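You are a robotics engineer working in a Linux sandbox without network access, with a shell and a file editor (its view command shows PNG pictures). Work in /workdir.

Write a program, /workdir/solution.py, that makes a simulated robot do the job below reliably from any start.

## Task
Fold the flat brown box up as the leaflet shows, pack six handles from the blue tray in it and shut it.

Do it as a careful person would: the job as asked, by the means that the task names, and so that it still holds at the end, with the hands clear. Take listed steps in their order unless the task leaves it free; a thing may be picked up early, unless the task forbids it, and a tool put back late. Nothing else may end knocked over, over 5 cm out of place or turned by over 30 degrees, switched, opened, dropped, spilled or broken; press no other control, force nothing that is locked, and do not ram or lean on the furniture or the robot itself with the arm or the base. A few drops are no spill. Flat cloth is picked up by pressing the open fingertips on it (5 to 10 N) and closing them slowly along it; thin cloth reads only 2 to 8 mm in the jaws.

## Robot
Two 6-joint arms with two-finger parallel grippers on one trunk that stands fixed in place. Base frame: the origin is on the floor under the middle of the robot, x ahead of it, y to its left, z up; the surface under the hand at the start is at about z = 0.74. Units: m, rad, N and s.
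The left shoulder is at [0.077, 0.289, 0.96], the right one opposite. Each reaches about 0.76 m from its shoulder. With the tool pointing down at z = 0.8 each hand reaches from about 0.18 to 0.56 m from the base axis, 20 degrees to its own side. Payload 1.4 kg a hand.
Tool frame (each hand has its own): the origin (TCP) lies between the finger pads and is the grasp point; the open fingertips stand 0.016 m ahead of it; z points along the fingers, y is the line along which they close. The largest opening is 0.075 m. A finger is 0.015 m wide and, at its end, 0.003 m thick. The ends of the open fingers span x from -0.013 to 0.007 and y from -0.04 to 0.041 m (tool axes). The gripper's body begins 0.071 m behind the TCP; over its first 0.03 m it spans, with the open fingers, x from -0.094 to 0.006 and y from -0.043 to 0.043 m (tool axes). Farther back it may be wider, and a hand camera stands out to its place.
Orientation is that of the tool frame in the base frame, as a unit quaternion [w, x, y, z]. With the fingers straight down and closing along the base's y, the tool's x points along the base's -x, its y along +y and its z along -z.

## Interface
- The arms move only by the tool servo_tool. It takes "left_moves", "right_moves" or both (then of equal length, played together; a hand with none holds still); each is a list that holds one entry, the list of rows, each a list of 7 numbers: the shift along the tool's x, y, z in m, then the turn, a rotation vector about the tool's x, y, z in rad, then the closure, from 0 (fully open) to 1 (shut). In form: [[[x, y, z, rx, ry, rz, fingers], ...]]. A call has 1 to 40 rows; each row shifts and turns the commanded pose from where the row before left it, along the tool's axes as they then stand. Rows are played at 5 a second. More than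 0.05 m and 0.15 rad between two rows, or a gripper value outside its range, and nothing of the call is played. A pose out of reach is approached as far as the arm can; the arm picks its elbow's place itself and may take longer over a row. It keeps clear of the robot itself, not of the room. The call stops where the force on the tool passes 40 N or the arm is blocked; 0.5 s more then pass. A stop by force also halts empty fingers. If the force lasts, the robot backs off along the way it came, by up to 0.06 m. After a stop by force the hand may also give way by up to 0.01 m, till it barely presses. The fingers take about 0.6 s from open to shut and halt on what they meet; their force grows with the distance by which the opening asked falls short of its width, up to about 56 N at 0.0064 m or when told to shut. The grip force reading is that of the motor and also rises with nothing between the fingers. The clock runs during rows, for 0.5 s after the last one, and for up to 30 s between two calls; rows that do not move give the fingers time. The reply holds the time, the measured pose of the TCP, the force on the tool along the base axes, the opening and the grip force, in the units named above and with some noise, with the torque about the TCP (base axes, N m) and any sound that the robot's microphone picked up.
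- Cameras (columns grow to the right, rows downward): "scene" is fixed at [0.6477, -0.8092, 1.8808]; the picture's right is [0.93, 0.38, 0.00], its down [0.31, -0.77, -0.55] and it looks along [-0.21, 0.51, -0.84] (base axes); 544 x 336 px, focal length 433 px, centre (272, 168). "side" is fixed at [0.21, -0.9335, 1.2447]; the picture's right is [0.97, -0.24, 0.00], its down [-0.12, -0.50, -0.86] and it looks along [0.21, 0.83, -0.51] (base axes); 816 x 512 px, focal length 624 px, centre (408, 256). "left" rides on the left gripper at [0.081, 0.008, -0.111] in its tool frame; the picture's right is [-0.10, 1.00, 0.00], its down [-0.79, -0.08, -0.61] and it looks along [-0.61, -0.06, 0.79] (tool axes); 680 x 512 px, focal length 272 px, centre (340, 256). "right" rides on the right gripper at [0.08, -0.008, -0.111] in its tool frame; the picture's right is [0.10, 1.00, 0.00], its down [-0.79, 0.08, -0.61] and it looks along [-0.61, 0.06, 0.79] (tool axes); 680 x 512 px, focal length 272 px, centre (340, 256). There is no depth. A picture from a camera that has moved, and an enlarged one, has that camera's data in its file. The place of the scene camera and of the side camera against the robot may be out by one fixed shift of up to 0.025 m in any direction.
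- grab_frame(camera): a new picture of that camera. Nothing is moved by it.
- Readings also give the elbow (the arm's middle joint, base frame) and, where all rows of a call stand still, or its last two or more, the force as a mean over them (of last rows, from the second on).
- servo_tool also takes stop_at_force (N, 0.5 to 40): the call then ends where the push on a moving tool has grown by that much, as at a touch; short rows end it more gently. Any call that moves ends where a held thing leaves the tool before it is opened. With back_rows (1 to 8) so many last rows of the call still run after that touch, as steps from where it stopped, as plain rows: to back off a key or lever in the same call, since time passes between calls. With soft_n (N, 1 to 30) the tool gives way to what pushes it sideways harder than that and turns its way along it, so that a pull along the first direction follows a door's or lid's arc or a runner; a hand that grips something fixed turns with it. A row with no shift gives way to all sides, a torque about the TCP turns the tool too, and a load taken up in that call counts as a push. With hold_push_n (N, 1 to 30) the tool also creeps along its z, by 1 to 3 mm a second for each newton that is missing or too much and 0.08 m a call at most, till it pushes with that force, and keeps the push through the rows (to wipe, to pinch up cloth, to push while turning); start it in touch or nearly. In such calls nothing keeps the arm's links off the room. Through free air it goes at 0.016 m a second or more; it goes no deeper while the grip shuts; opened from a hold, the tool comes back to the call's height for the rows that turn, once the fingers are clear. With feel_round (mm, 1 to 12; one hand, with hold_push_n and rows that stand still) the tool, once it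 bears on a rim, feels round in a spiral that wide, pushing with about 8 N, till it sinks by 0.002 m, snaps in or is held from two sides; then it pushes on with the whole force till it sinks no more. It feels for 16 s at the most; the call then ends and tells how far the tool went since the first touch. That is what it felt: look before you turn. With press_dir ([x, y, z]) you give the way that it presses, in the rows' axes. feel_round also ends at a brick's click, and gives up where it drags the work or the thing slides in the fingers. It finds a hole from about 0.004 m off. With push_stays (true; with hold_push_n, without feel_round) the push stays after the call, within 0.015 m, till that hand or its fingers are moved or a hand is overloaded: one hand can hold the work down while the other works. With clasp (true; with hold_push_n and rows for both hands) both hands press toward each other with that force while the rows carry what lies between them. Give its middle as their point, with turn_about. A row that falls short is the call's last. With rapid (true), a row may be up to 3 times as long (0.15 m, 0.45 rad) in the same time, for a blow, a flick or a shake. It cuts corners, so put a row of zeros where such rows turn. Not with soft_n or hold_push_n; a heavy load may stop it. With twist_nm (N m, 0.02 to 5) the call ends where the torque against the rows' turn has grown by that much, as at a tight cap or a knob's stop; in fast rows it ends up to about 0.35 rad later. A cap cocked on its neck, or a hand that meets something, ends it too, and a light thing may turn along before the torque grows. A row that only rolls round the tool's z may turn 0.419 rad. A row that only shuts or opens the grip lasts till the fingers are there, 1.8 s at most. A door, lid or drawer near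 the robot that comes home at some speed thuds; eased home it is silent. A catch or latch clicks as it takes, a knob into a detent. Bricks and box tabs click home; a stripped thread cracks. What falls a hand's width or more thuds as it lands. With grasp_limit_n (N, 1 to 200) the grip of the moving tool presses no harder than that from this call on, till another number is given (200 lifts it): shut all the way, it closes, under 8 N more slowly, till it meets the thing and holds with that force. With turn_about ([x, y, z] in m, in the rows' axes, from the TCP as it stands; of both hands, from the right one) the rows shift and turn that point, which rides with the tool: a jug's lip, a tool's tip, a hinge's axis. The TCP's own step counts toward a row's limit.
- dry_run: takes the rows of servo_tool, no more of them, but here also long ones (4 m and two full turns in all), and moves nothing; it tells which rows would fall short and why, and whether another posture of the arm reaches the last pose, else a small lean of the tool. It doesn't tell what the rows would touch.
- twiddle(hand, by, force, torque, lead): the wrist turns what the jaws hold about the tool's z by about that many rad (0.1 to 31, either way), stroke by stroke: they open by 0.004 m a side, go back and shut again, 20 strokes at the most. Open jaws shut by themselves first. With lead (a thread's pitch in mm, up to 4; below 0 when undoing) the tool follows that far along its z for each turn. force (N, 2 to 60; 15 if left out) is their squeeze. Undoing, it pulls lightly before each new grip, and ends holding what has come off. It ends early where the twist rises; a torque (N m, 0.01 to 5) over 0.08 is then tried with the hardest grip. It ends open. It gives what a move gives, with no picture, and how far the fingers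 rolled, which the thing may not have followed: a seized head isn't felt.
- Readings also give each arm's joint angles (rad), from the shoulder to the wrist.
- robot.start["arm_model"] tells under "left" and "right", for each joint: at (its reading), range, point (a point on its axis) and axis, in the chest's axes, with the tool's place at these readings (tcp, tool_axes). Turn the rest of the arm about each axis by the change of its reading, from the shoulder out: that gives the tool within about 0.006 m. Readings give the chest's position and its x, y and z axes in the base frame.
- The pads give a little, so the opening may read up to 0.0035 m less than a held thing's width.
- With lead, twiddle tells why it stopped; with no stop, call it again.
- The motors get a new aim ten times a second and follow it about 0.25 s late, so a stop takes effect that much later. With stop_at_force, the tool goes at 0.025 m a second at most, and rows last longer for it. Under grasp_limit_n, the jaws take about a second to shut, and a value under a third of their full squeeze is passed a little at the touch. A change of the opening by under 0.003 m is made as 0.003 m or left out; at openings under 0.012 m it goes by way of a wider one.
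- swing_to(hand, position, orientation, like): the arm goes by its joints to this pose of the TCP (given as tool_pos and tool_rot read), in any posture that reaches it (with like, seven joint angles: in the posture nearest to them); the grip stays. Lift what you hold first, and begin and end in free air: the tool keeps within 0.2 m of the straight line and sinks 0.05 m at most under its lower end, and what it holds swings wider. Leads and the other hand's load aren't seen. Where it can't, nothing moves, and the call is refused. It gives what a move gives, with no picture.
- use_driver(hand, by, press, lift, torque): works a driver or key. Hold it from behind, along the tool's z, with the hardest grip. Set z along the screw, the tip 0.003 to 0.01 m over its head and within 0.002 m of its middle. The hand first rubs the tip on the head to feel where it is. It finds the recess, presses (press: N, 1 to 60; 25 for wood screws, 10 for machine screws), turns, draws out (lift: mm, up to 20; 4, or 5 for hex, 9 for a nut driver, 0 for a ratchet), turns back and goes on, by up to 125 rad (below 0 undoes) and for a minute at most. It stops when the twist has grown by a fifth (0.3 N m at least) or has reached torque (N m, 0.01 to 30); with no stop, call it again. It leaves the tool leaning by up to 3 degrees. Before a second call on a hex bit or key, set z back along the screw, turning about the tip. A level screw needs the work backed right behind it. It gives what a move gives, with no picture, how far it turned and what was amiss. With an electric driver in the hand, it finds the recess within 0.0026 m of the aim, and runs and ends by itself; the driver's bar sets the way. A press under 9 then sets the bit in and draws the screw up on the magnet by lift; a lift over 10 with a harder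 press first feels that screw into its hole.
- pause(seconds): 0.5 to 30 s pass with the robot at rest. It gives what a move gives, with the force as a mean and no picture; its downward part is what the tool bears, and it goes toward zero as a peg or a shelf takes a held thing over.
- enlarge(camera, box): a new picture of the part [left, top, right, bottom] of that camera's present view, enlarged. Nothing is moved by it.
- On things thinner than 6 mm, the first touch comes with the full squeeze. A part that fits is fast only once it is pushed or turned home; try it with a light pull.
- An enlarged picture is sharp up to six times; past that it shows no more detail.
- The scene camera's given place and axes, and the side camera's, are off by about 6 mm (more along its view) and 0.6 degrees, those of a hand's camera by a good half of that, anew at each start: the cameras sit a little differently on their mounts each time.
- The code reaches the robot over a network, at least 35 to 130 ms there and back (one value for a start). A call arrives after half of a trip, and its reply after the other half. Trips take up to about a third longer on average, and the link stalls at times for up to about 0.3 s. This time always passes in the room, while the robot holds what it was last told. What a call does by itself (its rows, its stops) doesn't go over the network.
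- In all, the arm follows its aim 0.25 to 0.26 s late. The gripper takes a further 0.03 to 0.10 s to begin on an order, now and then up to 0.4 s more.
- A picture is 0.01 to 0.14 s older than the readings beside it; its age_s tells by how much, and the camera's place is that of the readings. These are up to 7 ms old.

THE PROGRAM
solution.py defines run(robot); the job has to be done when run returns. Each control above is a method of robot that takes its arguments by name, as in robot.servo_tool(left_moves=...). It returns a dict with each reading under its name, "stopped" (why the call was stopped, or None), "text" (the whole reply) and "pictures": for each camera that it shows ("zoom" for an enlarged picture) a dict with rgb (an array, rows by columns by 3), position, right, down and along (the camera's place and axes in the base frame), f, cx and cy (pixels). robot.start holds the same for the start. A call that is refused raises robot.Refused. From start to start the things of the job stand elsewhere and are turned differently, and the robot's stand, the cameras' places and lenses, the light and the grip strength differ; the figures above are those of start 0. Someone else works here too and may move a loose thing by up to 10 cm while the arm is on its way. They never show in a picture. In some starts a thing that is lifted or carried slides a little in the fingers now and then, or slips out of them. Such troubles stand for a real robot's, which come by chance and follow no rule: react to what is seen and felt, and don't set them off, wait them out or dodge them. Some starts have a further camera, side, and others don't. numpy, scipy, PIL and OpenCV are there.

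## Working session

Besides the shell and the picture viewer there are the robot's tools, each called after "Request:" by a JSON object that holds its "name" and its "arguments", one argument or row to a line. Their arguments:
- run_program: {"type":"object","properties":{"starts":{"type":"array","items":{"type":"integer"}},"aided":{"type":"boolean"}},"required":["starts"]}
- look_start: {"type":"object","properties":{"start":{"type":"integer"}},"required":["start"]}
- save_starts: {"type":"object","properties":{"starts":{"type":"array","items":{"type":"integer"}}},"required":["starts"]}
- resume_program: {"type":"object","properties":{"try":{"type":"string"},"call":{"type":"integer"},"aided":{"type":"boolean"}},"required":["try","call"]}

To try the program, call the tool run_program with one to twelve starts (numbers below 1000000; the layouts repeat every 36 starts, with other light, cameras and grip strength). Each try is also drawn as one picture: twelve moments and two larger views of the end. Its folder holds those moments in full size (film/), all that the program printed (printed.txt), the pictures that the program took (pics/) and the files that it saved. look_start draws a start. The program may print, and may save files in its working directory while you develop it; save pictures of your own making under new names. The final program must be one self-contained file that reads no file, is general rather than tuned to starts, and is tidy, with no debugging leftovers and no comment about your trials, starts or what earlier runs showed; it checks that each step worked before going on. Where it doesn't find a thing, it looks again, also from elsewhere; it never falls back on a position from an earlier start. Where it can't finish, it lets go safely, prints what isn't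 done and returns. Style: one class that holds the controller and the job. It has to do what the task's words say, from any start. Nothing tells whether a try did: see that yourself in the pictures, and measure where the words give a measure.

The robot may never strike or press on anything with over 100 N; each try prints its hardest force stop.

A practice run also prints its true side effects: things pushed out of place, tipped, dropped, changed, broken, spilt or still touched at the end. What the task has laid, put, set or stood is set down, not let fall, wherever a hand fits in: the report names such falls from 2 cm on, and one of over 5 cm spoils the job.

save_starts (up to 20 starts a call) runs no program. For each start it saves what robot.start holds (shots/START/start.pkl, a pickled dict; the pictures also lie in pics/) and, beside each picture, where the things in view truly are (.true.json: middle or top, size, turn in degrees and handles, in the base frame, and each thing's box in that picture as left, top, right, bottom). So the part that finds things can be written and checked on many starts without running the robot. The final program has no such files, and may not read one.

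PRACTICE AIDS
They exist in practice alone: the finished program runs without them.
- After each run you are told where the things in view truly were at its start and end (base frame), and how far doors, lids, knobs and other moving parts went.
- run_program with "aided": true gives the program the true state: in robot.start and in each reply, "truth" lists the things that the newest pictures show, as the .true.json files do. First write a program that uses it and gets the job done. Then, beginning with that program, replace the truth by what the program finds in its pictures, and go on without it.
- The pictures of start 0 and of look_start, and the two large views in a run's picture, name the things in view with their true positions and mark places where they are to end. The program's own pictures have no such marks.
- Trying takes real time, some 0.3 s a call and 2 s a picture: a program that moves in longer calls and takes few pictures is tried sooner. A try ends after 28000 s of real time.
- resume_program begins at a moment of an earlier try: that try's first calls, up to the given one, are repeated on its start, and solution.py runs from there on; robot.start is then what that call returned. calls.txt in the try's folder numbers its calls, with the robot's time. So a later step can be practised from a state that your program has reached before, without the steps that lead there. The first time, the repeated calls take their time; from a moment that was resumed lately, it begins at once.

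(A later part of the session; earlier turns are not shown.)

```bash
cd /workdir; sed -n 118,148p src/b_vis.py; cat src/c_ctl.py
```

```text
def colours(picture):
    """Adds the colour planes that the searches use."""
    rgb = cv2.GaussianBlur(picture['rgb'].astype(np.float32), (0, 0), 0.8)
    red, green, blue = rgb[..., 0], rgb[..., 1], rgb[..., 2]
    orange = (red - blue > 0.64 * red + 2) & (green < 0.63 * red)
    brown = (red - blue > 0.2 * red + 3) & (green > blue) & ~orange
    hue = (green - (red + blue) / 2) / np.maximum(red - blue, 8) - np.maximum(red - 150, 0) / 1600
    return dict(picture, hue=hue, light=np.log(rgb.mean(2) + 6), brown=brown,
                orange=orange, blue=blue - red > 0.3 * blue + 5, warmth=(red - blue) / (red + 1))


def wood_colour(view):
    """The table's hue, warmth and light in a picture that shows a good deal of it; card is yellower and paler."""
    hue = cv2.GaussianBlur(view['hue'], (0, 0), 2)
    lit = cv2.erode(np.uint8(view['brown'] & (view['warmth'] > 0.36)), np.ones((11, 11))) > 0
    counts, steps = np.histogram(hue[lit], 50, (-0.25, 0.25))
    first = np.argmax(counts > min(1500, counts.max() / 4))
    wood = lit & (abs(hue - steps[first + counts[first:first + 5].argmax()] - 0.005) < 0.025)
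    return [float(np.median(view[plane][wood])) for plane in ('hue', 'warmth', 'light')]


def prepare(view, wood, mount, gap):
    """Adds how much each pixel looks like card (1) or like what lies behind it (-1), and what may hide the card."""
    black = (view['warmth'] < wood[1] - 0.2) & (view['light'] < wood[2] - 0.35) & ~view['blue']
    lit = np.clip((view['light'] - wood[2] + 1.5) / 0.6, 0, 1)
    hidden = cv2.morphologyEx(np.uint8(black & (lit > 0.1)), cv2.MORPH_OPEN, np.ones((5, 5)))
    for k in (1, -1):
        cv2.fillConvexPoly(hidden, cv2.convexHull(np.int32(pixels(view, mount, (FINGER + [0, gap / 2, 0]) * [1, k, 1]))), 1)
    other = cv2.dilate(hidden | (view['orange'] & (lit > 0.8)), np.ones((5, 5)))
    card = lit * np.clip(np.minimum((view['hue'] - wood[0]) / 0.04 - 1, (view['warmth'] - wood[1] + 0.2) / 0.05), -1.2, 1.2)
    shrunk = lambda plane: cv2.resize(plane, None, fx=0.25, fy=0.25, interpolation=cv2.INTER_AREA)

# ---------------------------------------------------------------- the controller and the job

ERRORS = {'left': slice(0, 9), 'right': slice(9, 18)}
PARK = {'left': pose([0.27, 0.27, 0.96], axes(-UP, [-1, 0, 0])), 'right': pose([0.27, -0.33, 0.96], axes(-UP, [-1, 0, 0]))}
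LOCAL_SPREAD = np.r_[[0.0008] * 3, [rad(0.35)] * 3]
TRAVEL_HEIGHT, THINGS_TOP = TABLE + 0.11, TABLE + 0.032
MAP_STEP = 0.005
MAP = np.stack(np.meshgrid(np.arange(0.15, 0.8, MAP_STEP), np.arange(-0.7, 0.4, MAP_STEP), TABLE, indexing='ij'), -1)[:, :, 0]
# Where the box is best within the arms' reach (x, y, turn): for the work on its walls, and for that on its lid.
WALL_STATION, LID_STATION = A([0.39, -0.185, rad(4)]), A([0.41, -0.11, rad(-26)])
FULL_WIDTH = 75
# How far across itself an edge is sought in each round of a fit (pixels), and from where the whole box is seen.
CLOSE, ROUGH = (14, 8, 5, 3, 3), (44, 30, 20, 12, 8, 5, 3, 3)
VANTAGES = (('right', (-125, -40, 225), 0, 25), ('left', (-60, 170, 205), -60, 25))
CALIBRATION = {'right': (((0, 0, 130), -UP, [-1, 0, 0]), ((0, -30, 100), [0.3, 0, -1], [0, -1, 0]), ((0, -30, 100), [0, 0.3, -1], [-0.3, 1, 0])),
               'left': (((0, 110, 110), [0, -0.4, -1], [-1, 0, 0]), ((0, 130, 100), [0, -0.5, -1], [-0.3, 1, 0]))}
EARS = ['far front ear', 'far back ear', 'near back ear', 'near front ear']
LID = ['back', 'lid', 'flap']
FRONT = ['front', 'rim', 'inner', 'far front ear', 'near front ear']
# Where a tab may be pinched (on the flat blank, mm), a way along its crease, and how far the fingers may lean from that way.
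PINCHES = {'flap': ([(0, -284)], (1, 0), (90, 78, 102, 66, 114))}
for _side, _k in (('far', 1), ('near', -1)):
    PINCHES[_side + ' wing'] = ([(_k * 107, -231), (_k * 107, -200)], (0, 1), (0, 15, 30, 45, 60, 75))
    for _end, _j in (('front', 1), ('back', -1)):
        PINCHES['%s %s ear' % (_side, _end)] = ([(_k * 108.5, _j * 111)], (-_k, 0), (0, 12, -12, 24, 36))
# Rolling the inner wall over: the inner fingertip's x and z, the roll, the outer one's x, and the push inward and down.
ROLL_OVER = ((-15, 73, -36, 18, 5, 3), (-22, 69, -36, 18, 4.5, 4), (-26, 63, -35, 16, 4, 5.5), (-29, 56, -33, 12, 3.5, 6.5),
             (-31, 48, -29, 8, 3, 8), (-31, 40, -22, 5, 3, 8.5))
SQUEEZE = ((-31, 32, -15, 4, 8.5), (-30, 25, -8, 3, 8), (-28, 18, -2, 2, 7), (-24, 12, 0, 2, 5))
# Standing the back wall up: the fingertips' x, z and roll, and their push inward and up.
STAND_UP = ((47, 34, -60, 3, 1.5), (40, 38, -58, 4, 1.5), (31, 40, -54, 4.5, 1), (21, 40, -50, 5, 0.5), (11, 39, -46, 5, 0),
            (1, 38, -42, 5, 0), (1, 38, -42, 5, 0))
# Lowering the lid: its angle, and the push ahead and down.
LOWERING = ((30, 2.5, 0.5), (41, 1.3, 1.5), (51, 0.8, 2.2), (59, 0.6, 2.6), (66, 0.5, 2.8), (66, 0.3, 3))
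SLOTS = [(u, v) for u in (37, -37) for v in (-40, 36, -2)]

# The ways in which a hand may do a step: for each option its tip poses and its cost. The hand has to clear these points
# of card in its first poses (in all, if checked is None), and pushes with about this force in the loaded ones.
Reach = collections.namedtuple('Reach', 'hand options poses cost card checked force loaded margin',
                               defaults=(np.zeros((0, 3)), None, (0, 0, 0), slice(0), 0.008))
Choice = collections.namedtuple('Choice', 'worth option balls room free share')


class Unfinished(Exception):
    """A step that could not be done."""


class Lost(Exception):
    """The box is not where or how it was thought to be, or a hand met something."""


class BoxPacker:
    """Moves the arms, keeps track of the box and does the job step by step."""

    def __init__(self, robot):
        self.robot, self.reading = robot, robot.start
        self.command = {hand: self.measured(hand) for hand in HANDS}
        self.width = {hand: FULL_WIDTH for hand in HANDS}
        self.trim = {hand: np.zeros(6) for hand in HANDS}
        self.local = {hand: np.zeros(6) for hand in HANDS}
        self.angles = {name: 0.0 for name in HINGES}
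        self.extra = {hand: np.zeros(3) for hand in HANDS}
        self.mount, self.wood, self.grasp = {}, {}, {}
        self.clicks, self.adrift, self.calibrated = 0, set(), set()
        self.empty, self.askew, self.loose = SLOTS, [], []
        self.holder, self.chosen, self.shunned = 'left', [], collections.Counter()
        self.free = self.table_edge = None
        self.start_estimate(A([0.43, -0.18, 0]), [0.05, 0.07, 0.25])

    # ------------------------------------------------------------ what is known

    def start_estimate(self, place, spread):
        """Sets up the estimate: each arm's errors, which nearly cancel at the work, and the box's place."""
        self.state, self.cover = np.r_[np.zeros(18), place], np.diag(np.r_[np.zeros(18), spread] ** 2)
        work = pose([place[0], place[1], TABLE + 0.02], axes(-UP, [-1, 0, 0]))
        for hand, part in ERRORS.items():
            site = work if hand == 'right' else pose([0, 0.15, 0]) @ work
            self.state[part][:6] = JOINT_OFFSET
            spread = np.diag(np.r_[JOINT_SPREAD, [0.004 if hand == 'right' else 0.012] * 3])
            spread[6:, :6] = -posture(hand, site)['J'][:3] * JOINT_SPREAD
            self.state[part][6:] = -posture(hand, site)['J'][:3] @ JOINT_OFFSET
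            self.cover[part, part] = spread @ spread.T

    @property
    def B(self):
        return place_pose(self.state[-3:])

    def doubt(self, shift, turn):
        """The box may have moved by about so many millimetres and degrees."""
        self.cover[-3:, -3:] += np.diag([shift / 1000, shift / 1000, rad(turn)]) ** 2

    def measured(self, hand):
        w, x, y, z = self.reading[hand + '_tool_rot']
        return pose(self.reading[hand + '_tool_pos'], Rotation.from_quat([x, y, z, w]).as_matrix())

    def gap(self, hand):
        return self.reading[hand + '_finger_gap'] * 1000

    def tool(self, hand):
        return nudged(true_tool(hand, self.measured(hand), self.state[ERRORS[hand]]), self.local[hand])

    def tip(self, hand):
        """The pose of the point between the fingertips, in the box frame."""
        return inv(self.B) @ self.tool(hand) @ TIP

    # ------------------------------------------------------------ moving

    def aim(self, hand, tip, force=(0, 0, 0), at=None):
        """The command that puts the fingertips at tip and lets them push there, or at another point (box frame)."""
        B, errors = self.B, self.state[ERRORS[hand]]
        T = pose(-errors[6:]) @ nudged(B @ tip @ inv(TIP), -self.local[hand]) @ inv(FINGER_SET)
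        arm, force = posture(hand, T), B[:3, :3] @ force
        lever = move(B, tip[:3, 3] if at is None else at) - (B @ tip @ inv(TIP))[:3, 3]
        return forward(hand, arm['q'] - errors[:6] - sag(T, arm['J']) + self.trim[hand] + give(arm, force, lever)[0])

    def play(self, hand, path, **options):
        """Plays (command, width in millimetres) pairs, with rows put in between as needed."""
        steps, last = [], self.command[hand]
        for target, width in path:
            step = difference(target, last)
            count = int(max(norm(step[:3]) / 0.04, norm(step[3:]) / 0.14)) + 1
            steps += [(nudged(last, step * k / count), width) for k in range(1, count + 1)]
            last, self.width[hand] = target, width
        while steps:
            poses = [self.command[hand]] + [T for T, _ in steps[:40]]
            rows = [[*map(float, difference(inv(a) @ b, np.eye(4))), float(np.clip(1 - width / FULL_WIDTH, 0, 1))]
                    for a, b, (_, width) in zip(poses, poses[1:], steps)]
            self.reading = self.robot.servo_tool(**{hand + '_moves': [rows]}, **options)
            self.clicks += self.reading['text'].count('click')
            stopped, short = self.reading['stopped'], re.search(r'\(row (\d+):.*short by ([\d.]+) m and ([\d.]+) rad', self.reading['text'])
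            if stopped:
                self.command[hand] = self.measured(hand)
                if 'force' in stopped or 'blocked' in stopped:
                    raise Lost(stopped)
                return
            if not short:
                self.command[hand], steps = poses[-1], steps[40:]
                continue
            row, shift, turn = int(short[1]), float(short[2]), float(short[3])
            back = difference(poses[row - 1], poses[row])
            self.command[hand] = nudged(poses[row], back * min(1, max(shift / (norm(back[:3]) + 1e-6), turn / (norm(back[3:]) + 0.05))))
            self.adrift.add(hand)
            if shift > 0.008 or turn > 0.06:
                raise Lost('out of reach')
            return self.play(hand, steps[row:], **options)

    def go(self, hand, *commands, width=None, rest=0, **options):
        width = self.width[hand] if width is None else width
        self.play(hand, [(T, width) for T in commands + commands[-1:] * rest], **options)

    def grip(self, hand, width, **options):
        self.go(hand, self.command[hand], width=width, **options)

    def wait(self, seconds):
        self.reading = self.robot.pause(seconds=seconds)

    def glide(self, hand, target):
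        """Commands that slow down on the way to the target."""
        return [nudged(self.command[hand], difference(target, self.command[hand]) * share) for share in (0.45, 0.72, 0.88, 0.96, 1)]

    def travel(self, hand, target, width=None, height=TRAVEL_HEIGHT):
        """Goes through free air to a command: up, across by the joints, and down."""
        lag = difference(self.measured(hand), self.command[hand])
        if norm(lag[3:]) > rad(1.5) or norm(lag[:3]) > 0.02:
            self.command[hand] = self.measured(hand)
        other, ways = HANDS[hand == 'left'], []
        card = self.card_balls(self.card())
        others = A([arm_balls(other, T) for T in (self.measured(other), self.command[other])])
        for rise in (0, 0.04, 0.08, 0.13):
            lifted = lambda T: eased(hand, raised(T, max(0.0, height + rise - T[2, 3]) * 1000))
            q0, q1 = posture(hand, lifted(self.command[hand]))['q'], posture(hand, lifted(target))['q']
            count = int(max(abs(q1 - q0).max() / 0.11, norm(target[:3, 3] - self.command[hand][:3, 3]) / 0.04)) + 1
            across = [lifted(forward(hand, q0 + (q1 - q0) * k / count)) for k in range(count + 1)]
            balls = A([arm_balls(hand, T) for T in across])
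            ways.append((min(0.012, clearance(balls, card), arm_clearance(balls, others), body_clearance(balls)) - rise / 100, across))
            if ways[-1][0] > 0.01:
                break
        free, across = max(ways, key=lambda way: way[0])
        if free < 0.004:
            self.note('tight', None, hand, round(free * 1000))
        self.go(hand, *across, target, width=width, rest=1)
        if hand in self.adrift:
            self.reset_command(hand, target)

    def reset_command(self, hand, target):
        """After a row has fallen short, the command is not known exactly; a swing in free air sets it anew."""
        try:
            self.reading = self.robot.swing_to(hand=hand, position=target[:3, 3].tolist(),
                                               orientation=np.roll(Rotation.from_matrix(target[:3, :3]).as_quat(), 1).tolist())
            self.adrift.discard(hand)
        except self.robot.Refused:
            pass

    def approach(self, hand, tip, width, height=TRAVEL_HEIGHT):
        self.trim[hand], self.extra[hand] = np.zeros(6), np.zeros(3)
        self.travel(hand, self.aim(hand, inv(self.B) @ eased(hand, self.B @ tip @ inv(TIP)) @ TIP), width, height)

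    def settle(self, hand, tip):
        """Goes to a pose in free air and takes out what the joints' friction leaves of the way."""
        self.go(hand, *self.glide(hand, self.aim(hand, tip)))
        for _ in range(2):
            miss = difference(tip, self.tip(hand))
            if norm(miss[:2]) < 0.0012 and abs(miss[2]) < 0.003 and norm(miss[3:]) < rad(0.6):
                break
            wanted = posture(hand, self.aim(hand, tip))['q'] - self.trim[hand]
            self.trim[hand] += np.clip(0.7 * (wanted - posture(hand, self.measured(hand))['q']), -0.05, 0.05)
            self.go(hand, self.aim(hand, tip), rest=1)

    def follow(self, hand, tip, at, width, force, limit=4, through=None, **options):
        """One step against springy card: pushes at a point, and learns how much more force the next step needs."""
        self.play(hand, [(self.aim(hand, tip, force + self.extra[hand], at if through is None else through), width)] * 2, **options)
        T = self.B @ tip @ inv(TIP)
        J = posture(hand, T)['J']
        J = self.B[:3, :3].T @ (J[:3] + cross(J[3:].T, move(self.B, at) - T[:3, 3]).T)
        miss = at - move(self.tip(hand) @ inv(tip), at)
        self.note('follow', hand, np.round(force + self.extra[hand], 1), np.round(miss * 1000))
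        extra = 0.8 * self.extra[hand] + 0.6 * np.linalg.solve(J / STIFFNESS @ J.T, miss)
        self.extra[hand] = extra * min(1, limit / norm(extra))
        return miss

    def lift_off(self, hand, height):
        """Takes a pressing hand straight up from where it really is."""
        tip = self.tip(hand)
        self.go(hand, self.aim(hand, raised(tip, 6)), eased(hand, self.aim(hand, raised(tip, height))), rest=1)

    def park(self, hand):
        if norm(difference(self.command[hand], PARK[hand])) > 0.01:
            self.travel(hand, PARK[hand], FULL_WIDTH)

    # ------------------------------------------------------------ planning

    def card(self, without=(), **angles):
        """Points on the card as it is folded now, or with some hinges at other angles (box frame)."""
        panels = panel_poses(np.eye(4), dict(self.angles, **angles))
        return np.vstack([move(panels[name], PANEL_POINTS[name]) for name in NAMES if name not in without or name == 'base'])

    def card_balls(self, card):
        """Balls at those points of card that stand above the table."""
        return np.c_[move(self.B, card), np.full(len(card), CARD / 2)][card[:, 2] > 0.012]

    def room_on_table(self, balls):
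        """How far an arm stays, but for its fingers, from the things that stand on the table."""
        balls = balls[..., 7:, :].reshape(-1, 4)
        beside = map_coordinates(self.free, (balls[:, :2] - MAP[0, 0, :2]).T / MAP_STEP, order=1, mode='nearest')
        return float((np.hypot(np.maximum(beside, 0), np.maximum(balls[:, 2] - THINGS_TOP, 0)) - balls[:, 3]).min())

    def rate(self, reach, within):
        """The options that are worth nearly as much as the best, by the room they leave to joint limits and card."""
        card, rated, choices = self.card_balls(reach.card), [], []
        for option in reach.options:
            tips = A(reach.poses(option))
            room = joint_angles(reach.hand, self.B @ tips @ inv(TIP))[1].min()
            rated.append((min(room, 0.25) + min(room - 0.08, 0) * 5 - reach.cost(option)
                          - 0.12 * self.shunned[reach.hand, option], option, tips, room))
        for worth, option, tips, room in sorted(rated, key=lambda entry: -entry[0]):
            if choices and worth < max(choice.worth for choice in choices) - within:
                break
            tools, force = self.B @ tips @ inv(TIP), self.B[:3, :3] @ reach.force
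            arms = [posture(reach.hand, T) for T in tools[reach.loaded]]
            gives = [give(arm, force, [0, 0, -0.016]) for arm in arms]
            pushed = [forward(reach.hand, arm['q'] + lead) for arm, (lead, _) in zip(arms, gives)]
            balls = A([arm_balls(reach.hand, T) for T in [*tools, *pushed]])
            real = balls[:len(tips)]
            free = min(clearance(real[:reach.checked], card) - reach.margin, min(body_clearance(real), self.room_on_table(real)) - 0.008)
            share = min([1] + [share for _, share in gives])
            choices.append(Choice(worth + min(free, 0) * 25 + min(free + 0.005, 0) * 50 + share - 1, option, balls, room, free, share))
        return sorted(choices, key=lambda choice: -choice.worth)

    def choose(self, reach):
        best = self.rate(reach, 0)[0]
        self.note('choose', reach.hand, best.option, 'room %.2f free %.0f' % (best.room, best.free * 1000))
        self.chosen = [(reach.hand, best.option)]
        return best.option

    def choose_both(self, first, second, cost=lambda one, two: 0):
        """The best options for two hands that work together and have to keep clear of each other."""
        pairs = [(one.worth + two.worth - cost(one.option, two.option), one, two)
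                 for one, two in itertools.product(self.rate(first, 0.4), self.rate(second, 0.4))]
        best = (-np.inf,)
        for worth, one, two in sorted(pairs, key=lambda pair: -pair[0]):
            if worth > best[0]:
                free = arm_clearance(one.balls, two.balls)
                best = max(best, (worth + min(free - 0.025, 0) * 10 + min(free - 0.01, 0) * 20, one, two, free), key=lambda pair: pair[0])
        self.best = best
        for reach, choice in zip((first, second), best[1:]):
            self.note('choose', reach.hand, choice.option, 'room %.2f free %.0f apart %.0f share %.2f' % (choice.room, choice.free * 1000, best[3] * 1000, choice.share))
        self.chosen = [(first.hand, best[1].option), (second.hand, best[2].option)]
        return best[1].option, best[2].option

    def arrange(self, station, bearing=(), swept=(), slack=0.025):
        """Brings the box as near to a station as the table and the things on it allow, unless it is about there.

        The points in bearing will be pressed on, and those in swept must be free for a finger (mm).
        """
        def spread(points, places):
            turned = (points[:, 0] + 1j * points[:, 1]) * np.exp(1j * places[:, 2:]) + places[:, :1] + 1j * places[:, 1:2]
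            return np.stack([turned.real, turned.imag])

        def gaps(points, places):
            cells = (spread(points, places) - MAP[0, 0, :2, None, None]) / MAP_STEP
            return map_coordinates(self.free, cells, order=1).min(1, initial=1)

        def better_place():
            turns = rad(np.arange(-30, 21, 2)) if self.standing_sides() else here[:, 2]
            places = A(list(itertools.product(np.arange(0.36, 0.53, 0.01), np.arange(-0.32, -0.05, 0.01), turns)))
            places = places[(borne(places) > 0.004) & (gaps(np.vstack([outline, swept]), places) > 0.013)]
            for share in (0.15, 0.3, 0.5, 0.75):
                places = places[gaps(outline, here + (places - here) * share) > min(0.01, gaps(outline, here)[0] - 0.003)]
            fine = borne(here)[0] > 0 and gaps(swept, here)[0] > 0.008
            if len(places) and not (fine and distance(here)[0] < distance(places).min() + slack):
                return places[distance(places).argmin()]

        here, card = self.state[None, -3:].copy(), self.card()[::2]
        outline, swept = card[card[:, 2] < 0.04, :2], A(swept).reshape(-1, 2) / 1000
        borne = lambda places: spread(A([(-35, 70), (-25, -80), *bearing]) / 1000, places)[0].min(1) - self.table_edge
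        distance = lambda places: norm((places - station) * [1, 1, 0.3], axis=1) + abs(places[:, 2] - station[2]) * 0.1
        if len(swept) or better_place() is not None:
            self.survey()
            place = better_place()
            if place is not None:
                self.note('arrange', None, np.round(here[0] * [1000, 1000, 57.3]), np.round(place * [1000, 1000, 57.3]))
                self.carry(place)

    def note(self, *words):
        pass

    # ------------------------------------------------------------ looking

    def picture(self, hand):
        view, gap = colours(self.robot.grab_frame(camera=hand)['pictures'][hand]), self.gap(hand) / 1000
        if hand not in self.mount:
            self.mount[hand] = fit_mount(view, inv(self.measured(hand)) @ camera_pose(view), gap)
            self.wood[hand] = wood_colour(view)
        return dict(prepare(view, self.wood[hand], self.mount[hand], gap), hand=hand, tool=self.measured(hand))

    def cameras(self, views, state=None):
        """The cameras' poses for a state that begins with the tool's passing error in each view."""
        state = np.r_[np.zeros(6 * len(views)), self.state] if state is None else state
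        return [nudged(true_tool(view['hand'], view['tool'], state[-21:][ERRORS[view['hand']]]), state[6 * k:6 * k + 6])
                @ self.mount[view['hand']] for k, view in enumerate(views)]

    def fit(self, views, place, angles, hinges, reaches):
        """Fits the box to pictures from a guess, and tells how well the outcome explains them."""
        state = np.r_[np.zeros(6 * len(views)), self.state[:-3], place]
        cover, jump = np.diag(np.r_[np.tile(LOCAL_SPREAD, len(views)) ** 2, np.zeros(21)]), place - self.state[-3:]
        cover[-21:, -21:] = self.cover
        cover[-3:, -3:] += np.diag(jump ** 2 + norm(jump[:2]) ** 2 * A([0.3, 0.3, 10]))
        parents = [parent for name in hinges for parent in PANELS[name]['chain']]
        free = {name: 8 if name in hinges else 3 if name in parents else 0.5 + (angles[name] > 5) for name in HINGES}
        found = fit_box(views, lambda x: self.cameras(views, x), state, cover, angles, free, reaches)
        shots, box = list(zip(views, self.cameras(views, found['state']))), (place_pose(found['state'][-3:]), found['angles'])
        return dict(found, shots=shots, score=sum(area_score(*shot, *box) + edge_score(*shot, *box, None, 2) for shot in shots))

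    def interpret(self, views, places, hinges, reaches):
        """The state of the box that explains the pictures best, near one of these places and with any angles of these hinges."""
        score = lambda found: found['score']
        best, start = max(((self.fit(views, place, self.angles, hinges, reaches), place) for place in places), key=lambda pair: score(pair[0]))
        for _ in range(3):
            shots, place = best['shots'], best['state'][-3:]
            angles = scan_hinges(shots, place_pose(place), best['angles'], hinges)
            guesses = [(start, angles)] * (angles != best['angles'])
            if best['share'] < 0.85:
                near = [place + A(step) * [0.007, 0.007, rad(3)] for step in itertools.product((0, -1, 1, -2, 2), repeat=3)]
                near.sort(key=lambda tried: 300 * norm((tried - place) * [1, 1, 0.1])
                          - sum(area_score(*shot, place_pose(tried), angles) for shot in shots))
                guesses += [(tried, known) for tried in near[:3] for known in [self.angles] + [angles] * bool(hinges)]
            other = max([best] + [self.fit(views, *guess, hinges, reaches) for guess in guesses], key=score)
            if score(other) < score(best) + 2:
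                break
            best = other
        self.note('seen', None, views, hinges, best)
        return best

    def accept(self, views, found):
        """Takes over a fit, if enough of the box's edges are where it puts them."""
        if found['share'] < 0.5 or found['good'] < 25:
            raise Lost('the box is not seen as expected')
        self.local.update({view['hand']: found['state'][6 * k:6 * k + 6] for k, view in enumerate(views)})
        self.state, self.cover, self.angles = found['state'][-21:], found['cover'][-21:, -21:], found['angles']

    def look(self, hand, hinges=(), reaches=CLOSE):
        """Corrects the box's place and its hinges' angles by a picture from where the hand is."""
        views, before = [self.picture(hand)], self.state[-3:].copy()
        self.accept(views, self.interpret(views, [before], hinges, reaches))
        if norm((self.state[-3:] - before) * [1, 1, 0.15]) > 0.03 and reaches == CLOSE:
            raise Lost('the box has moved')

    def view_from(self, hand, point, heading, pitch):
        """A picture with the fingertips at a point (box frame, mm), leaning toward a heading."""
        self.park(HANDS[hand == 'left'])
        self.approach(hand, pose(mm(*point), rot(UP * rad(heading)) @ rot([0, -rad(pitch), 0]) @ axes(-UP, [-1, 0, 0])), FULL_WIDTH)
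        return self.picture(hand)

    def inspect(self, hinges):
        """Looks for the box from high above, and from elsewhere if it is not found; both hands look once their errors are known."""
        for shift in ((0, 0, 0), (20, -90, 0), (50, 80, 0)):
            views = [self.view_from(hand, np.add(point, shift), *lean) for hand, point, *lean in VANTAGES
                     if hand == 'right' or hand in self.calibrated]
            self.doubt(6, 3)
            places = [self.state[-3:], *scan_places(list(zip(views, self.cameras(views))), self.card())]
            try:
                return self.accept(views, self.interpret(views, places, hinges, ROUGH))
            except Lost:
                hinges = [name for name in HINGES if name in hinges or self.angles[name] > 5]
        raise Unfinished('the box is not found')

    def overlook(self, hand, x, y, pitch):
        """A picture from high above, and the camera's pose."""
        self.travel(hand, eased(hand, pose([x, y, TABLE + 0.22], rot([0, -rad(pitch), 0]) @ axes(-UP, [-1, 0, 0]))), FULL_WIDTH)
        view = self.picture(hand)
        return view, self.cameras([view])[0]

    def survey(self):
        """Maps how far each spot of the table is from the things that stand on it, and finds the table's near edge."""
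        seen = {key: np.zeros(MAP.shape[:2], bool) for key in ('brown', 'blue', 'wood')}
        base = move(self.B, mm(*itertools.product((-60, -30, 0, 30, 60), (-50, -25, 0, 25), (3,))))
        self.park('left')
        for hand, x, y, pitch in (('right', 0.42, -0.38, 22), ('right', 0.32, -0.22, 0), ('right', 0.42, -0.2, 22), ('left', 0.40, 0.08, 12)):
            view, C = self.overlook(hand, x, y, pitch)
            card = pixels(view, C, base)
            card = sample(view['warmth'], card)[sample(view['brown'], card, 0) > 0]
            view['wood'] = view['warmth'] > (0.85 * np.median(card) if len(card) > 5 else np.inf)
            for key in seen:
                seen[key] |= sample(view[key], pixels(view, C, MAP), 0) > 0
        self.park('left')
        xs, ys = MAP[:, 0, 0], MAP[0, :, 1]
        if self.table_edge is None:
            self.table_edge = min(xs[np.argmax(seen['wood'][:, (ys > -0.45) & (ys < 0.05)].mean(1) > 0.7)], self.state[-3] - 0.12)
        free = cv2.morphologyEx(seen['brown'].astype(np.uint8), cv2.MORPH_CLOSE, np.ones((3, 3))) | (MAP[..., 0] < self.table_edge + 0.03)
        free = (free & ~seen['blue']).astype(np.uint8)
        self.free = (cv2.distanceTransform(free, cv2.DIST_L2, 5) - cv2.distanceTransform(1 - free, cv2.DIST_L2, 5)) * MAP_STEP
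        self.note('survey', None, round(self.table_edge, 3))

    def calibrate(self, hand, *views):
        """Looks at the blank from several sides, which tells an arm's errors."""
        self.park(HANDS[hand == 'left'])
        for point, z, x in views:
            self.approach(hand, pose(mm(*point), axes(z, x)), FULL_WIDTH)
            self.look(hand, reaches=ROUGH)
        self.calibrated.add(hand)
```

```bash
cd /workdir; sed -n 1,370p src/d_job.py
```

```text
    # ------------------------------------------------------------ where the fingers go

    @staticmethod
    def crease(name, along=0.0):
        """A frame on the table under a panel's crease, with x pointing out over the panel."""
        panel = PANELS[name]
        return pose(panel['point'] * [1, 1, 0], rot(UP * panel['way'])) @ pose(mm(0, along, 0))

    def fingers_at(self, name, stance, x, z, roll, width=0):
        """Puts the inner fingertip at (x, z) in a crease's frame, and the outer one roll degrees above it.

        A stance is a place along the crease, the side that the hand faces and its lean along the crease.
        Gives the tip pose, the inner fingertip's place and the opening.
        """
        (along, side, lean), R = stance, rot([0, -rad(roll), 0])
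        crease = self.crease(name, along)
        middle = mm(x, 0, z + 6 * abs(np.sin(rad(lean)))) + R @ mm(width / 2, 0, 0)
        return crease @ pose(middle, R @ rot([rad(lean), 0, 0]) @ axes(-UP, [0, side, 0])), move(crease, mm(x, 0, z)), width

    def reach(self, hand, name, spots, leans, keys, **more):
        """The stances at a crease in which a hand may go through the keys (x, z, roll and perhaps the opening)."""
        return Reach(hand, list(itertools.product(spots, (1, -1), leans)),
                     lambda stance: [self.fingers_at(name, stance, *key)[0] for key in keys],
                     lambda stance: abs(stance[2]) / 150 + abs(stance[0] - spots[0]) / 1000,
                     **dict(dict(card=self.card([NAMES[k] for k in carried_by(name)]), loaded=slice(1, None)), **more))

    def press_on(self, hand, tip, force):
        """Comes down slowly on something from just above it, and pushes with a force (box frame)."""
        force, height = A(force, float), (self.tip(hand)[2, 3] - tip[2, 3]) * 1000
        first = force * min(1, 9 / norm(force))
        self.go(hand, *[self.aim(hand, raised(tip, z)) for z in (10, 6, 3, 0, -3, -6) if z < height],
                *[self.aim(hand, tip, first * share) for share in (0.6, 1, 1)])
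        if norm(force) > 9:
            self.go(hand, self.aim(hand, tip, (first + force) / 2), self.aim(hand, tip, force), rest=1)

    # ------------------------------------------------------------ holding and moving the box

    def pin_reach(self, spots, force, sweep=({},), leans=((0, 12), (0, 23), (0, 33), (-15, 20), (-15, 32), (-10, 40))):
        def tip(option):
            spot, lean, heading = option
            R = axes([-np.tan(rad(lean[0])), -np.tan(rad(lean[1])), -1], [np.cos(rad(heading)), np.sin(rad(heading)), 0])
            return pose(mm(*spot, 2.8 + 6 * abs(R[2, 0]) + 2.6 * abs(R[2, 1])), R)

        return Reach('left', list(itertools.product(spots, leans, (90, 135, 180, 225))),
                     lambda option: [tip(option), raised(tip(option), 45)], lambda option: norm(option[1]) / 400,
                     np.vstack([self.card(**angles) for angles in sweep]), None, force, slice(1))

    def pin(self, reach, option):
        """Holds the box down with the left hand's shut fingertips."""
        tip, self.holder = reach.poses(option)[0], 'left'
        self.approach('left', raised(tip, 45), 0)
        self.look('left')
        self.settle('left', raised(tip, 14))
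        self.press_on('left', tip, reach.force)
        self.note('pinned', 'left')

    def unpin(self):
        self.lift_off('left', 60)
        self.park('left')
        self.doubt(3, 1.5)

    def standing_sides(self):
        return [name for name in ('far side', 'near side') if self.angles[name] > 70]

    def hold_reach(self, hand, walls, spots, leans, places=(), force=(0, 0, 0), sweep=()):
        def tip(option):
            angle, middle = self.angles[option[0]], -3.4 if option[0] == 'front' else 0
            return self.fingers_at(option[0], option[1:], middle + 21 * np.cos(rad(angle)), 21, angle - 90)[0]

        return Reach(hand, list(itertools.product(walls, spots, (1, -1), leans)),
                     lambda option: [tip(option), raised(tip(option), 45)]
                     + [inv(self.B) @ place_pose(place) @ tip(option) for place in places],
                     lambda option: abs(option[3]) / 300 + abs(option[1] - spots[0]) / 500,
                     np.vstack([self.card(FRONT if 'front' in walls else walls, **angles) for angles in sweep or [{}]]), 2, force, slice(1))

    def hold(self, reach, option):
        """Takes a wall between the fingers."""
        hand = self.holder = reach.hand
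        self.approach(hand, raised(reach.poses(option)[0], 55), 36)
        self.look(hand)
        self.settle(hand, reach.poses(option)[0])
        self.grip(hand, 0, grasp_limit_n=50)
        self.note('hold', hand)
        if not 1 < self.gap(hand) < 12:
            raise Lost('no wall between the fingers')
        self.angles[option[0]] = 90
        self.grasp[hand] = reach.poses(option)[0]
        self.go(hand, self.aim(hand, self.grasp[hand]), rest=1)

    def let_go(self, hand, height=55):
        self.go(hand, self.aim(hand, self.tip(hand)))
        if 1 < self.gap(hand) < 30:
            self.grip(hand, 30)
        self.lift_off(hand, height)
        self.doubt(3, 1.5)

    def carry(self, place):
        """Draws the box over the table to another place: by a side wall, or else under a fingertip."""
        start, walls = self.state[-3:].copy(), self.standing_sides()
        count = int(norm((place - start) * [1, 1, 0.2]) / 0.01) + 1
        along = lambda tip: [inv(self.B) @ place_pose(start + (place - start) * k / count) @ tip for k in range(count + 1)]
        if walls:
            reach = self.hold_reach('right', walls, (0, 20, -20), (0, -8, 8), [place])
            self.hold(reach, self.choose(reach))
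            self.go('right', *[self.aim('right', tip) for tip in along(self.grasp['right'])], rest=1)
            self.state[-3:] = place
            self.settle('right', self.grasp['right'])
            self.let_go('right')
        else:
            at = lambda pitch: pose(mm(0, -20, 2.8 + pitch / 10), rot([0, -rad(pitch), 0]) @ axes(-UP, [-1, 0, 0]))
            tips = along(at(self.choose(Reach('right', (0, 12, 24, 36), lambda pitch: along(at(pitch)), lambda pitch: pitch / 200))))
            force = 8 * (0.4 * unit(tips[-1][:3, 3] - tips[0][:3, 3]) - UP)
            self.approach('right', raised(tips[0], 50), 0)
            self.look('right')
            self.settle('right', raised(tips[0], 14))
            self.press_on('right', tips[0], [0, 0, -8])
            self.go('right', *[self.aim('right', tip, force) for tip in tips])
            for _ in range(2):
                self.follow('right', tips[-1], tips[-1][:3, 3], 0, force, 2)
            self.lift_off('right', 70)
            self.state[-3:] = place
        self.doubt(6, 3)
        self.look('right', reaches=ROUGH)
        self.note('off', 'right', 'carried', np.round(self.state[-3:] * [1000, 1000, 57.3]))

    # ------------------------------------------------------------ the side walls

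    def side_reaches(self, name):
        """Nipping a side wall up, pushing it over, and holding the blank down meanwhile."""
        k = np.sign(PANELS[name]['point'][0])
        return [self.reach('right', name, (0, 25, -25), (0, -10, 10), ((-20, 40, -2, 75), (-20, 3, 26, 66))),
                self.reach('right', name, (0, 20, -20), (0, 10 * k, 20 * k),
                           ((53, 45, -4, -64), (50, 0, -4, -64), (20, 38, -2, -40), (-32, 14, 0, -40)), force=(-6 * k, 0, -3)),
                self.pin_reach(list(itertools.product((0, -20 * k, -40 * k), (45, 66, 84))), (2 * k, 0, -17),
                               [{name: angle} for angle in (60, 90, 115, 140)])]

    def nip_side(self, name, reach):
        """One finger stands on the base, the other one grips the flat wall's edge, and a roll of the hand bends it up."""
        def press(width, roll, force=19.5):
            tip, at, _ = self.fingers_at(name, stance, -20, 2.8, roll, width)
            return self.aim('right', tip, self.crease(name)[:3, :3] @ [-force / 14, 0, -force], at + (tip[:3, 3] - at) * 0.8 * (roll < 0))

        stance, hover = self.choose(reach), lambda z: self.fingers_at(name, stance, -20, z, -2.2, FULL_WIDTH)[0]
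        self.approach('right', hover(40), FULL_WIDTH)
        self.look('right')
        self.settle('right', hover(12))
        self.go('right', *[self.aim('right', hover(z)) for z in (9, 6, 3, 0, -3, -5)], *[press(FULL_WIDTH, -2.2, force) for force in (7, 13, 19.5)], rest=1)
        self.note('planted', 'right', name)
        self.go('right', press(68, -2.2), width=60, rest=1, grasp_limit_n=17)
        self.note('shut', 'right', name)
        self.play('right', [(press(68 - roll / 8, roll), 60) for roll in (5, 12, 19, 25, 29)]
                  + [(press(70, roll, force), 70) for roll, force in ((26, 17), (14, 12), (6, 6))])
        self.go('right', self.aim('right', hover(20)), self.aim('right', hover(40)), width=FULL_WIDTH, rest=1)
        self.doubt(3, 1.5)
        self.look('right', [name])
        self.note('off', 'right', 'nipped')

    def fold_side(self, name):
        """The left hand holds the blank down, while a right finger lifts a side wall by its edge and folds it right over."""
        nipping, pushing, pinning = self.side_reaches(name)
        self.arrange(WALL_STATION, slack=0.025 if self.standing_sides() else 0.2)
        if self.angles[name] < 7:
            return self.nip_side(name, nipping)
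        crease = self.crease(name)[:3, :3]
        stance, spot = self.choose_both(pushing, pinning, lambda stance, spot: (spot[0][1] - stance[0] * crease[1, 1]) / 400)
        finger = lambda x, z, roll=-4, width=64: self.fingers_at(name, stance, x, z, roll, -width)[:2]
        push = lambda x, z, inward, up: self.aim('right', finger(x, z)[0], crease @ [-inward, 0, up], finger(x, z)[1])
        edge = lambda angle, below: (48 * np.cos(rad(angle)), max(0, 48 * np.sin(rad(angle)) - below))
        self.approach('right', finger(edge(self.angles[name], 0)[0] + 6, edge(self.angles[name], -25)[1])[0], 64)
        self.pin(pinning, spot)
        self.look('right')
        angle = self.angles[name]
        x, z = edge(angle, 12)
        self.settle('right', finger(x + 5, z + 9)[0])
        self.go('right', *[push(x + 5, z + rise, 0, 0) for rise in (5, 2, -1)], push(x + 4, z, 0, -3 * (z == 0)))
        if angle < 45:
            self.go('right', *[push(x, z, inward, -2.5 * (z == 0)) for inward in (2, 4, 5.5, 5.5)],
                    *[push(*edge(a, 48 * np.sin(rad(angle)) - z), 5.5, 1) for a in np.linspace(angle, 55, 6)[1:]])
            self.note('st', 'right', 'lifted')
            self.angles[name] = 65
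            self.doubt(3, 1.5)
            self.look('right', [name])
            if self.angles[name] < 35:
                raise Lost('the wall has not come up')
        for a, below, inward in ((62, 8, 4), (76, 11, 4.5), (90, 12, 5)):
            if a > self.angles[name]:
                self.follow('right', *finger(*edge(a, below), -2, 40), 40, crease @ [-inward, 0, 0])
        for a, force in ((105, 4.8), (120, 5.5), (133, 7), (143, 9), (144, 9.5)):
            self.follow('right', *finger(*behind((37,), (a,), 0, -100), 0, 40), 40, crease @ A([-np.sin(rad(a)), 0, np.cos(rad(a))]) * force, 3)
        self.note('st', 'right', 'over')
        self.wait(4)
        self.go('right', *[self.aim('right', finger(*behind((39,), (a,), 0, -100), 0, 40)[0], [0, 0, -force])
                           for a, force in ((140, 4), (130, 2), (115, 0), (95, 0), (72, 0))])
        self.lift_off('right', 55)
        self.unpin()
        self.angles[name] = 82
        self.look('right', [name])
        self.note('off', 'right', name)

    # ------------------------------------------------------------ the ears, the wings and the flap

    def pinch(self, name, grasp, angle, **angles):
        """The tip pose that pinches a tab which is folded to this angle: at a point, facing a side and with a lean."""
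        (point, side, lean), out, way = grasp, rot(UP * PANELS[name]['way'])[:, 0], A([*PINCHES[name][1], 0])
        M, c, s = panel_poses(np.eye(4), dict(self.angles, **angles, **{name: angle}))[name], np.cos(rad(lean)), np.sin(rad(lean))
        return M @ pose(mm(*point, 1.4), axes(way * c - out * s, side * (out * c + way * s)))

    def twist_reach(self, name, leads, ends, **angles):
        """The ways to pinch a tab, with the jaws turned ahead of it by one of the leads, and to turn it to one of the ends."""
        def poses(option):
            grasp, lead, end = option
            tips = [turn_about(pivot, shaft * rad(angle)) @ flat[grasp] for angle in np.linspace(now + lead, end, 5)]
            return [tips[0] @ pose(mm(0, 0, -45))] + tips

        (points, _, leans), now = PINCHES[name], self.angles[name]
        parent = panel_poses(np.eye(4), dict(self.angles, **angles))[PANELS[name]['parent']]
        pivot, shaft = move(parent, PANELS[name]['point']), parent[:3, :3] @ PANELS[name]['axis']
        flat = {grasp: self.pinch(name, grasp, 0, **angles) for grasp in itertools.product(points, (1, -1), leans)}
        return Reach('right', list(itertools.product(flat, leads, ends)), poses,
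                     lambda option: abs(option[0][2] - leans[0]) / 400 + option[1] / 120 + np.interp(ends[0] - option[2], (0, 7, 17, 77), (0, 0.1, 0.4, 0.7)),
                     self.card([name], **angles), None, (0, 0, -12 * (name in EARS)), slice(1, None), 0.001)

    def twist(self, name, twisting, pinning, **held):
        """The left hand holds the box down, while the right one pinches a tab and turns it past where it is to rest."""
        (grasp, lead, end), spot = self.choose_both(twisting, pinning)
        start = self.angles[name] + lead
        at = lambda angle, **angles: self.pinch(name, grasp, angle, **angles)
        before = lambda back: pose(at(self.angles[name])[:3, 3], at(start)[:3, :3]) @ pose(mm(0, 0, -back))
        self.park('left')
        self.approach('right', before(50), 36)
        self.pin(pinning, spot)
        self.look('right')
        self.settle('right', before(30))
        self.settle('right', before(0))
        self.grip('right', 0, grasp_limit_n=40)
        self.note('pinch', 'right', name)
        pinched = self.gap('right') > 1
        if pinched:
            bent = lambda angle: {hinge: np.interp(angle, [start, start + 40], [self.angles[hinge], held[hinge]]) for hinge in held}
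            turn = lambda a, b, step: [self.aim('right', at(angle, **bent(angle)), twisting.force) for angle in np.r_[a:b:step, b]]
            self.go('right', *turn(start, end, 7.5))
            self.wait(5)
            self.note('over', 'right', name)
            self.angles[name] = max(self.angles[name], 0.64 * (end - 13))
            self.go('right', *turn(end, max(self.angles[name], start), -8), self.aim('right', at(max(self.angles[name], start))), rest=1)
        self.grip('right', 25)
        self.go('right', *[eased('right', self.aim('right', self.tip('right') @ pose(mm(0, 0, -back)))) for back in (6, 25, 45)], rest=1)
        self.unpin()
        most = self.angles[name]
        self.look('right', [name])
        self.angles[name] = min(self.angles[name], most if pinched else np.inf)
        self.note('off', 'right', name)

    def ear_reaches(self, name):
        return [self.twist_reach(name, (0, 15), (157, 150), **{PANELS[name]['parent']: 88}),
                self.pin_reach(((0, 160), (-55, 160), (55, 160), (0, 135), (-55, 135)), (0, 0, -12))]

    def fold_ear(self, name):
        self.arrange(WALL_STATION, [(-88, 73), (-88, -73)] if 'near' in name else ())
        self.twist(name, *self.ear_reaches(name), **{PANELS[name]['parent']: 88})

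    def base_pin(self):
        return self.pin_reach(list(itertools.product((0, -25, 25), (15, -5, 35))), (0, 0, -13), leans=((0, 12), (0, 23), (-15, 20), (-28, 14)))

    def wing_reaches(self, name):
        return self.twist_reach(name, (0, 10, 20), (157, 151, *range(140, int(self.angles[name]) + 70, -10))), self.base_pin()

    def fold_wing(self, name):
        """A wing turns farther than the wrist, so it may take two goes."""
        self.arrange(LID_STATION)
        self.twist(name, *self.wing_reaches(name))

    def fold_flap(self):
        self.arrange(LID_STATION)
        held = dict(back=self.angles['back'] - 8, lid=self.angles['lid'] - 7)
        self.twist('flap', self.twist_reach('flap', (0, 10), (100,), **held), self.base_pin(), **held)

    # ------------------------------------------------------------ the front wall

    def front_reaches(self, keys, curls, **more):
        walls = [name for name in ('near side', 'far side') if move(self.B, PANELS[name]['point'])[0] > self.table_edge]
        return [self.reach('left', 'front', (10,), (0, -12, 12), keys, **more),
                self.hold_reach('right', walls, (0, 22, -22), (0, -10, 10, -20, 20), force=(0, 0, -19),
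                                sweep=[dict(front=92, rim=curl, inner=curl) for curl in curls])]

    def raise_reaches(self):
        return self.front_reaches(((115, 8, -42), (87, 7, -42), (0, 73, -36)), (9,), checked=1, force=(0, -4, 0))

    def push_front(self, stance, front, rim, inner, short, roll, force):
        """One step with the shut fingers behind the inner wall."""
        total = rad(front + rim + inner)
        place = self.fingers_at('front', stance, *behind((48.2, 6.8, 45), (front, rim, inner), short, roll), roll)
        self.follow('left', *place, force * A([0, -np.sin(total), np.cos(total)]))

    def raise_front(self):
        """The right hand tips the box, so that the left one gets under the front wall and can stand it up."""
        self.arrange(WALL_STATION, swept=[(u, 200) for u in (-30, -10, 10)], slack=0.09)
        pushing, holding = self.raise_reaches()
        stance, wall = self.choose_both(pushing, holding)
        at = lambda x, z, roll=-42: self.fingers_at('front', stance, x, z, roll)[0]
        self.hold(holding, wall)
        self.approach('left', raised(at(115, 8), 40), 0)
        self.look('left')
        self.settle('left', at(115, 8))
        self.go('right', self.aim('right', turn_about(mm(0, -330, 0), [rad(4), 0, 0]) @ self.grasp['right']), rest=1)
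        self.go('left', *[self.aim('left', at(x, 7)) for x in (100, 87)])
        self.press_on('right', self.grasp['right'], [0, 0, -19])
        for front in (18, 28, 42, 58, 74, 88):
            self.push_front(stance, front, 9, 7, np.interp(front, [18, 60], [15, 25]), np.interp(front, [20, 90], [-42, -36]), 1.5)
        self.note('st', 'left')
        self.go('left', *[self.aim('left', at(x, z)) for x, z in ((20, 72), (55, 62), (85, 75), (90, 110))], rest=1)
        self.let_go('right')
        self.angles['front'] = 42
        self.look('left', ['front'])
        self.note('off', 'left')

    def roll_reaches(self):
        """Rolling the inner wall over, holding the box meanwhile, and squeezing the wall shut."""
        return [*self.front_reaches(((60, 70, -40), (-15, 73, -36, 40), (-31, 40, -22, 38)), (9, 20, 32, 45), card=self.card(FRONT), force=(0, -6, -6)),
                self.reach('left', 'front', (10,), (0, -12, 12), ((-28, 16, 0, 30), (-8, 15, 0, 10)), card=self.card(FRONT))]

    def roll_front(self):
        """Stands the front wall up, rolls the inner wall over the ears and squeezes its tabs into their slots."""
        self.arrange(LID_STATION, swept=[(u, 100) for u in (-30, -10, 10)])
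        rolling, holding, squeezing = self.roll_reaches()
        worth = {choice.option: choice.worth for choice in self.rate(squeezing, np.inf)}
        stance, wall = self.choose_both(rolling, holding, lambda stance, wall: -min(worth[stance], 0))
        jaws = lambda x, z, roll, outer: self.fingers_at('front', stance, x, z, roll, (outer - x) / np.cos(rad(roll)))
        self.hold(holding, wall)
        self.clicks = 0
        front, rim, inner = (self.angles[name] for name in ('front', 'rim', 'inner'))
        curled = rim + inner > 70
        x, z = behind((48.2, 6.8, 45), (front, rim, inner), 25, -40)
        tip, _, width = jaws(-12, 62, -20, 52) if curled else jaws(x + 14, z - 2, -40, x + 14)
        self.approach('left', pose(mm(0, 0 if curled else 20, 40)) @ tip, width)
        self.look('left')
        self.press_on('right', self.grasp['right'], [0, 0, -19])
        self.settle('left', tip)
        if curled:
            for key, inward in (((-20, 58, -22, 36), 1.5), ((-27, 55, -26, 20), 2.5), ((-31, 52, -29, 9), 3.5)):
                self.follow('left', *jaws(*key), A([0, -inward, -1]), grasp_limit_n=50)
        else:
            for angle in (*np.arange(front + 6, 84, 15), 90):
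                self.push_front(stance, angle, max(rim, 9), max(inner, 7), 25, np.interp(angle, [20, 90], [-42, -36]), 1.5)
            for _ in range(2):
                self.push_front(stance, 90, max(rim, 25), max(inner, 10), 23, -36, 5.5)
        for x, z, roll, outer, inward, down in ROLL_OVER[4 * curled:]:
            self.follow('left', *jaws(x, z, roll, outer), A([0, -inward, -down]), 7, grasp_limit_n=50)
        self.note('st', 'left')
        self.extra['left'][:2] = 0
        self.follow('left', *jaws(*ROLL_OVER[-1][:4]), A([0, -1.5, -8.5]), 4)
        self.let_go('right')
        self.park('right')
        self.note('save')
        self.lock_front(stance)

    def lock_front(self, stance):
        """Squeezes the doubled front wall and eases off in turn, till its tabs click into their slots."""
        jaws = lambda x, z, roll, outer: self.fingers_at('front', stance, x, z, roll, (outer - x) / np.cos(rad(roll)))
        for x, z, roll, outer, down in SQUEEZE:
            self.follow('left', *jaws(x, z, roll, outer), A([0, -1, -down]), 4, grasp_limit_n=50)
        self.note('st', 'left')
        upright = jaws(-3.4, 9, 0, -3.4)[0]
        for width in (20, 15, *[13] * 10):
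            self.state[-3:-1] += self.B[:2, 1] * (self.tip('left')[1, 3] - upright[1, 3])
            self.go('left', self.aim('left', upright, [0, 0, -1]), width=width, rest=2)
            self.note('eased', 'left', width)
            self.grip('left', 0, rest=3, grasp_limit_n=200)
            self.note('st', 'left', self.clicks)
```

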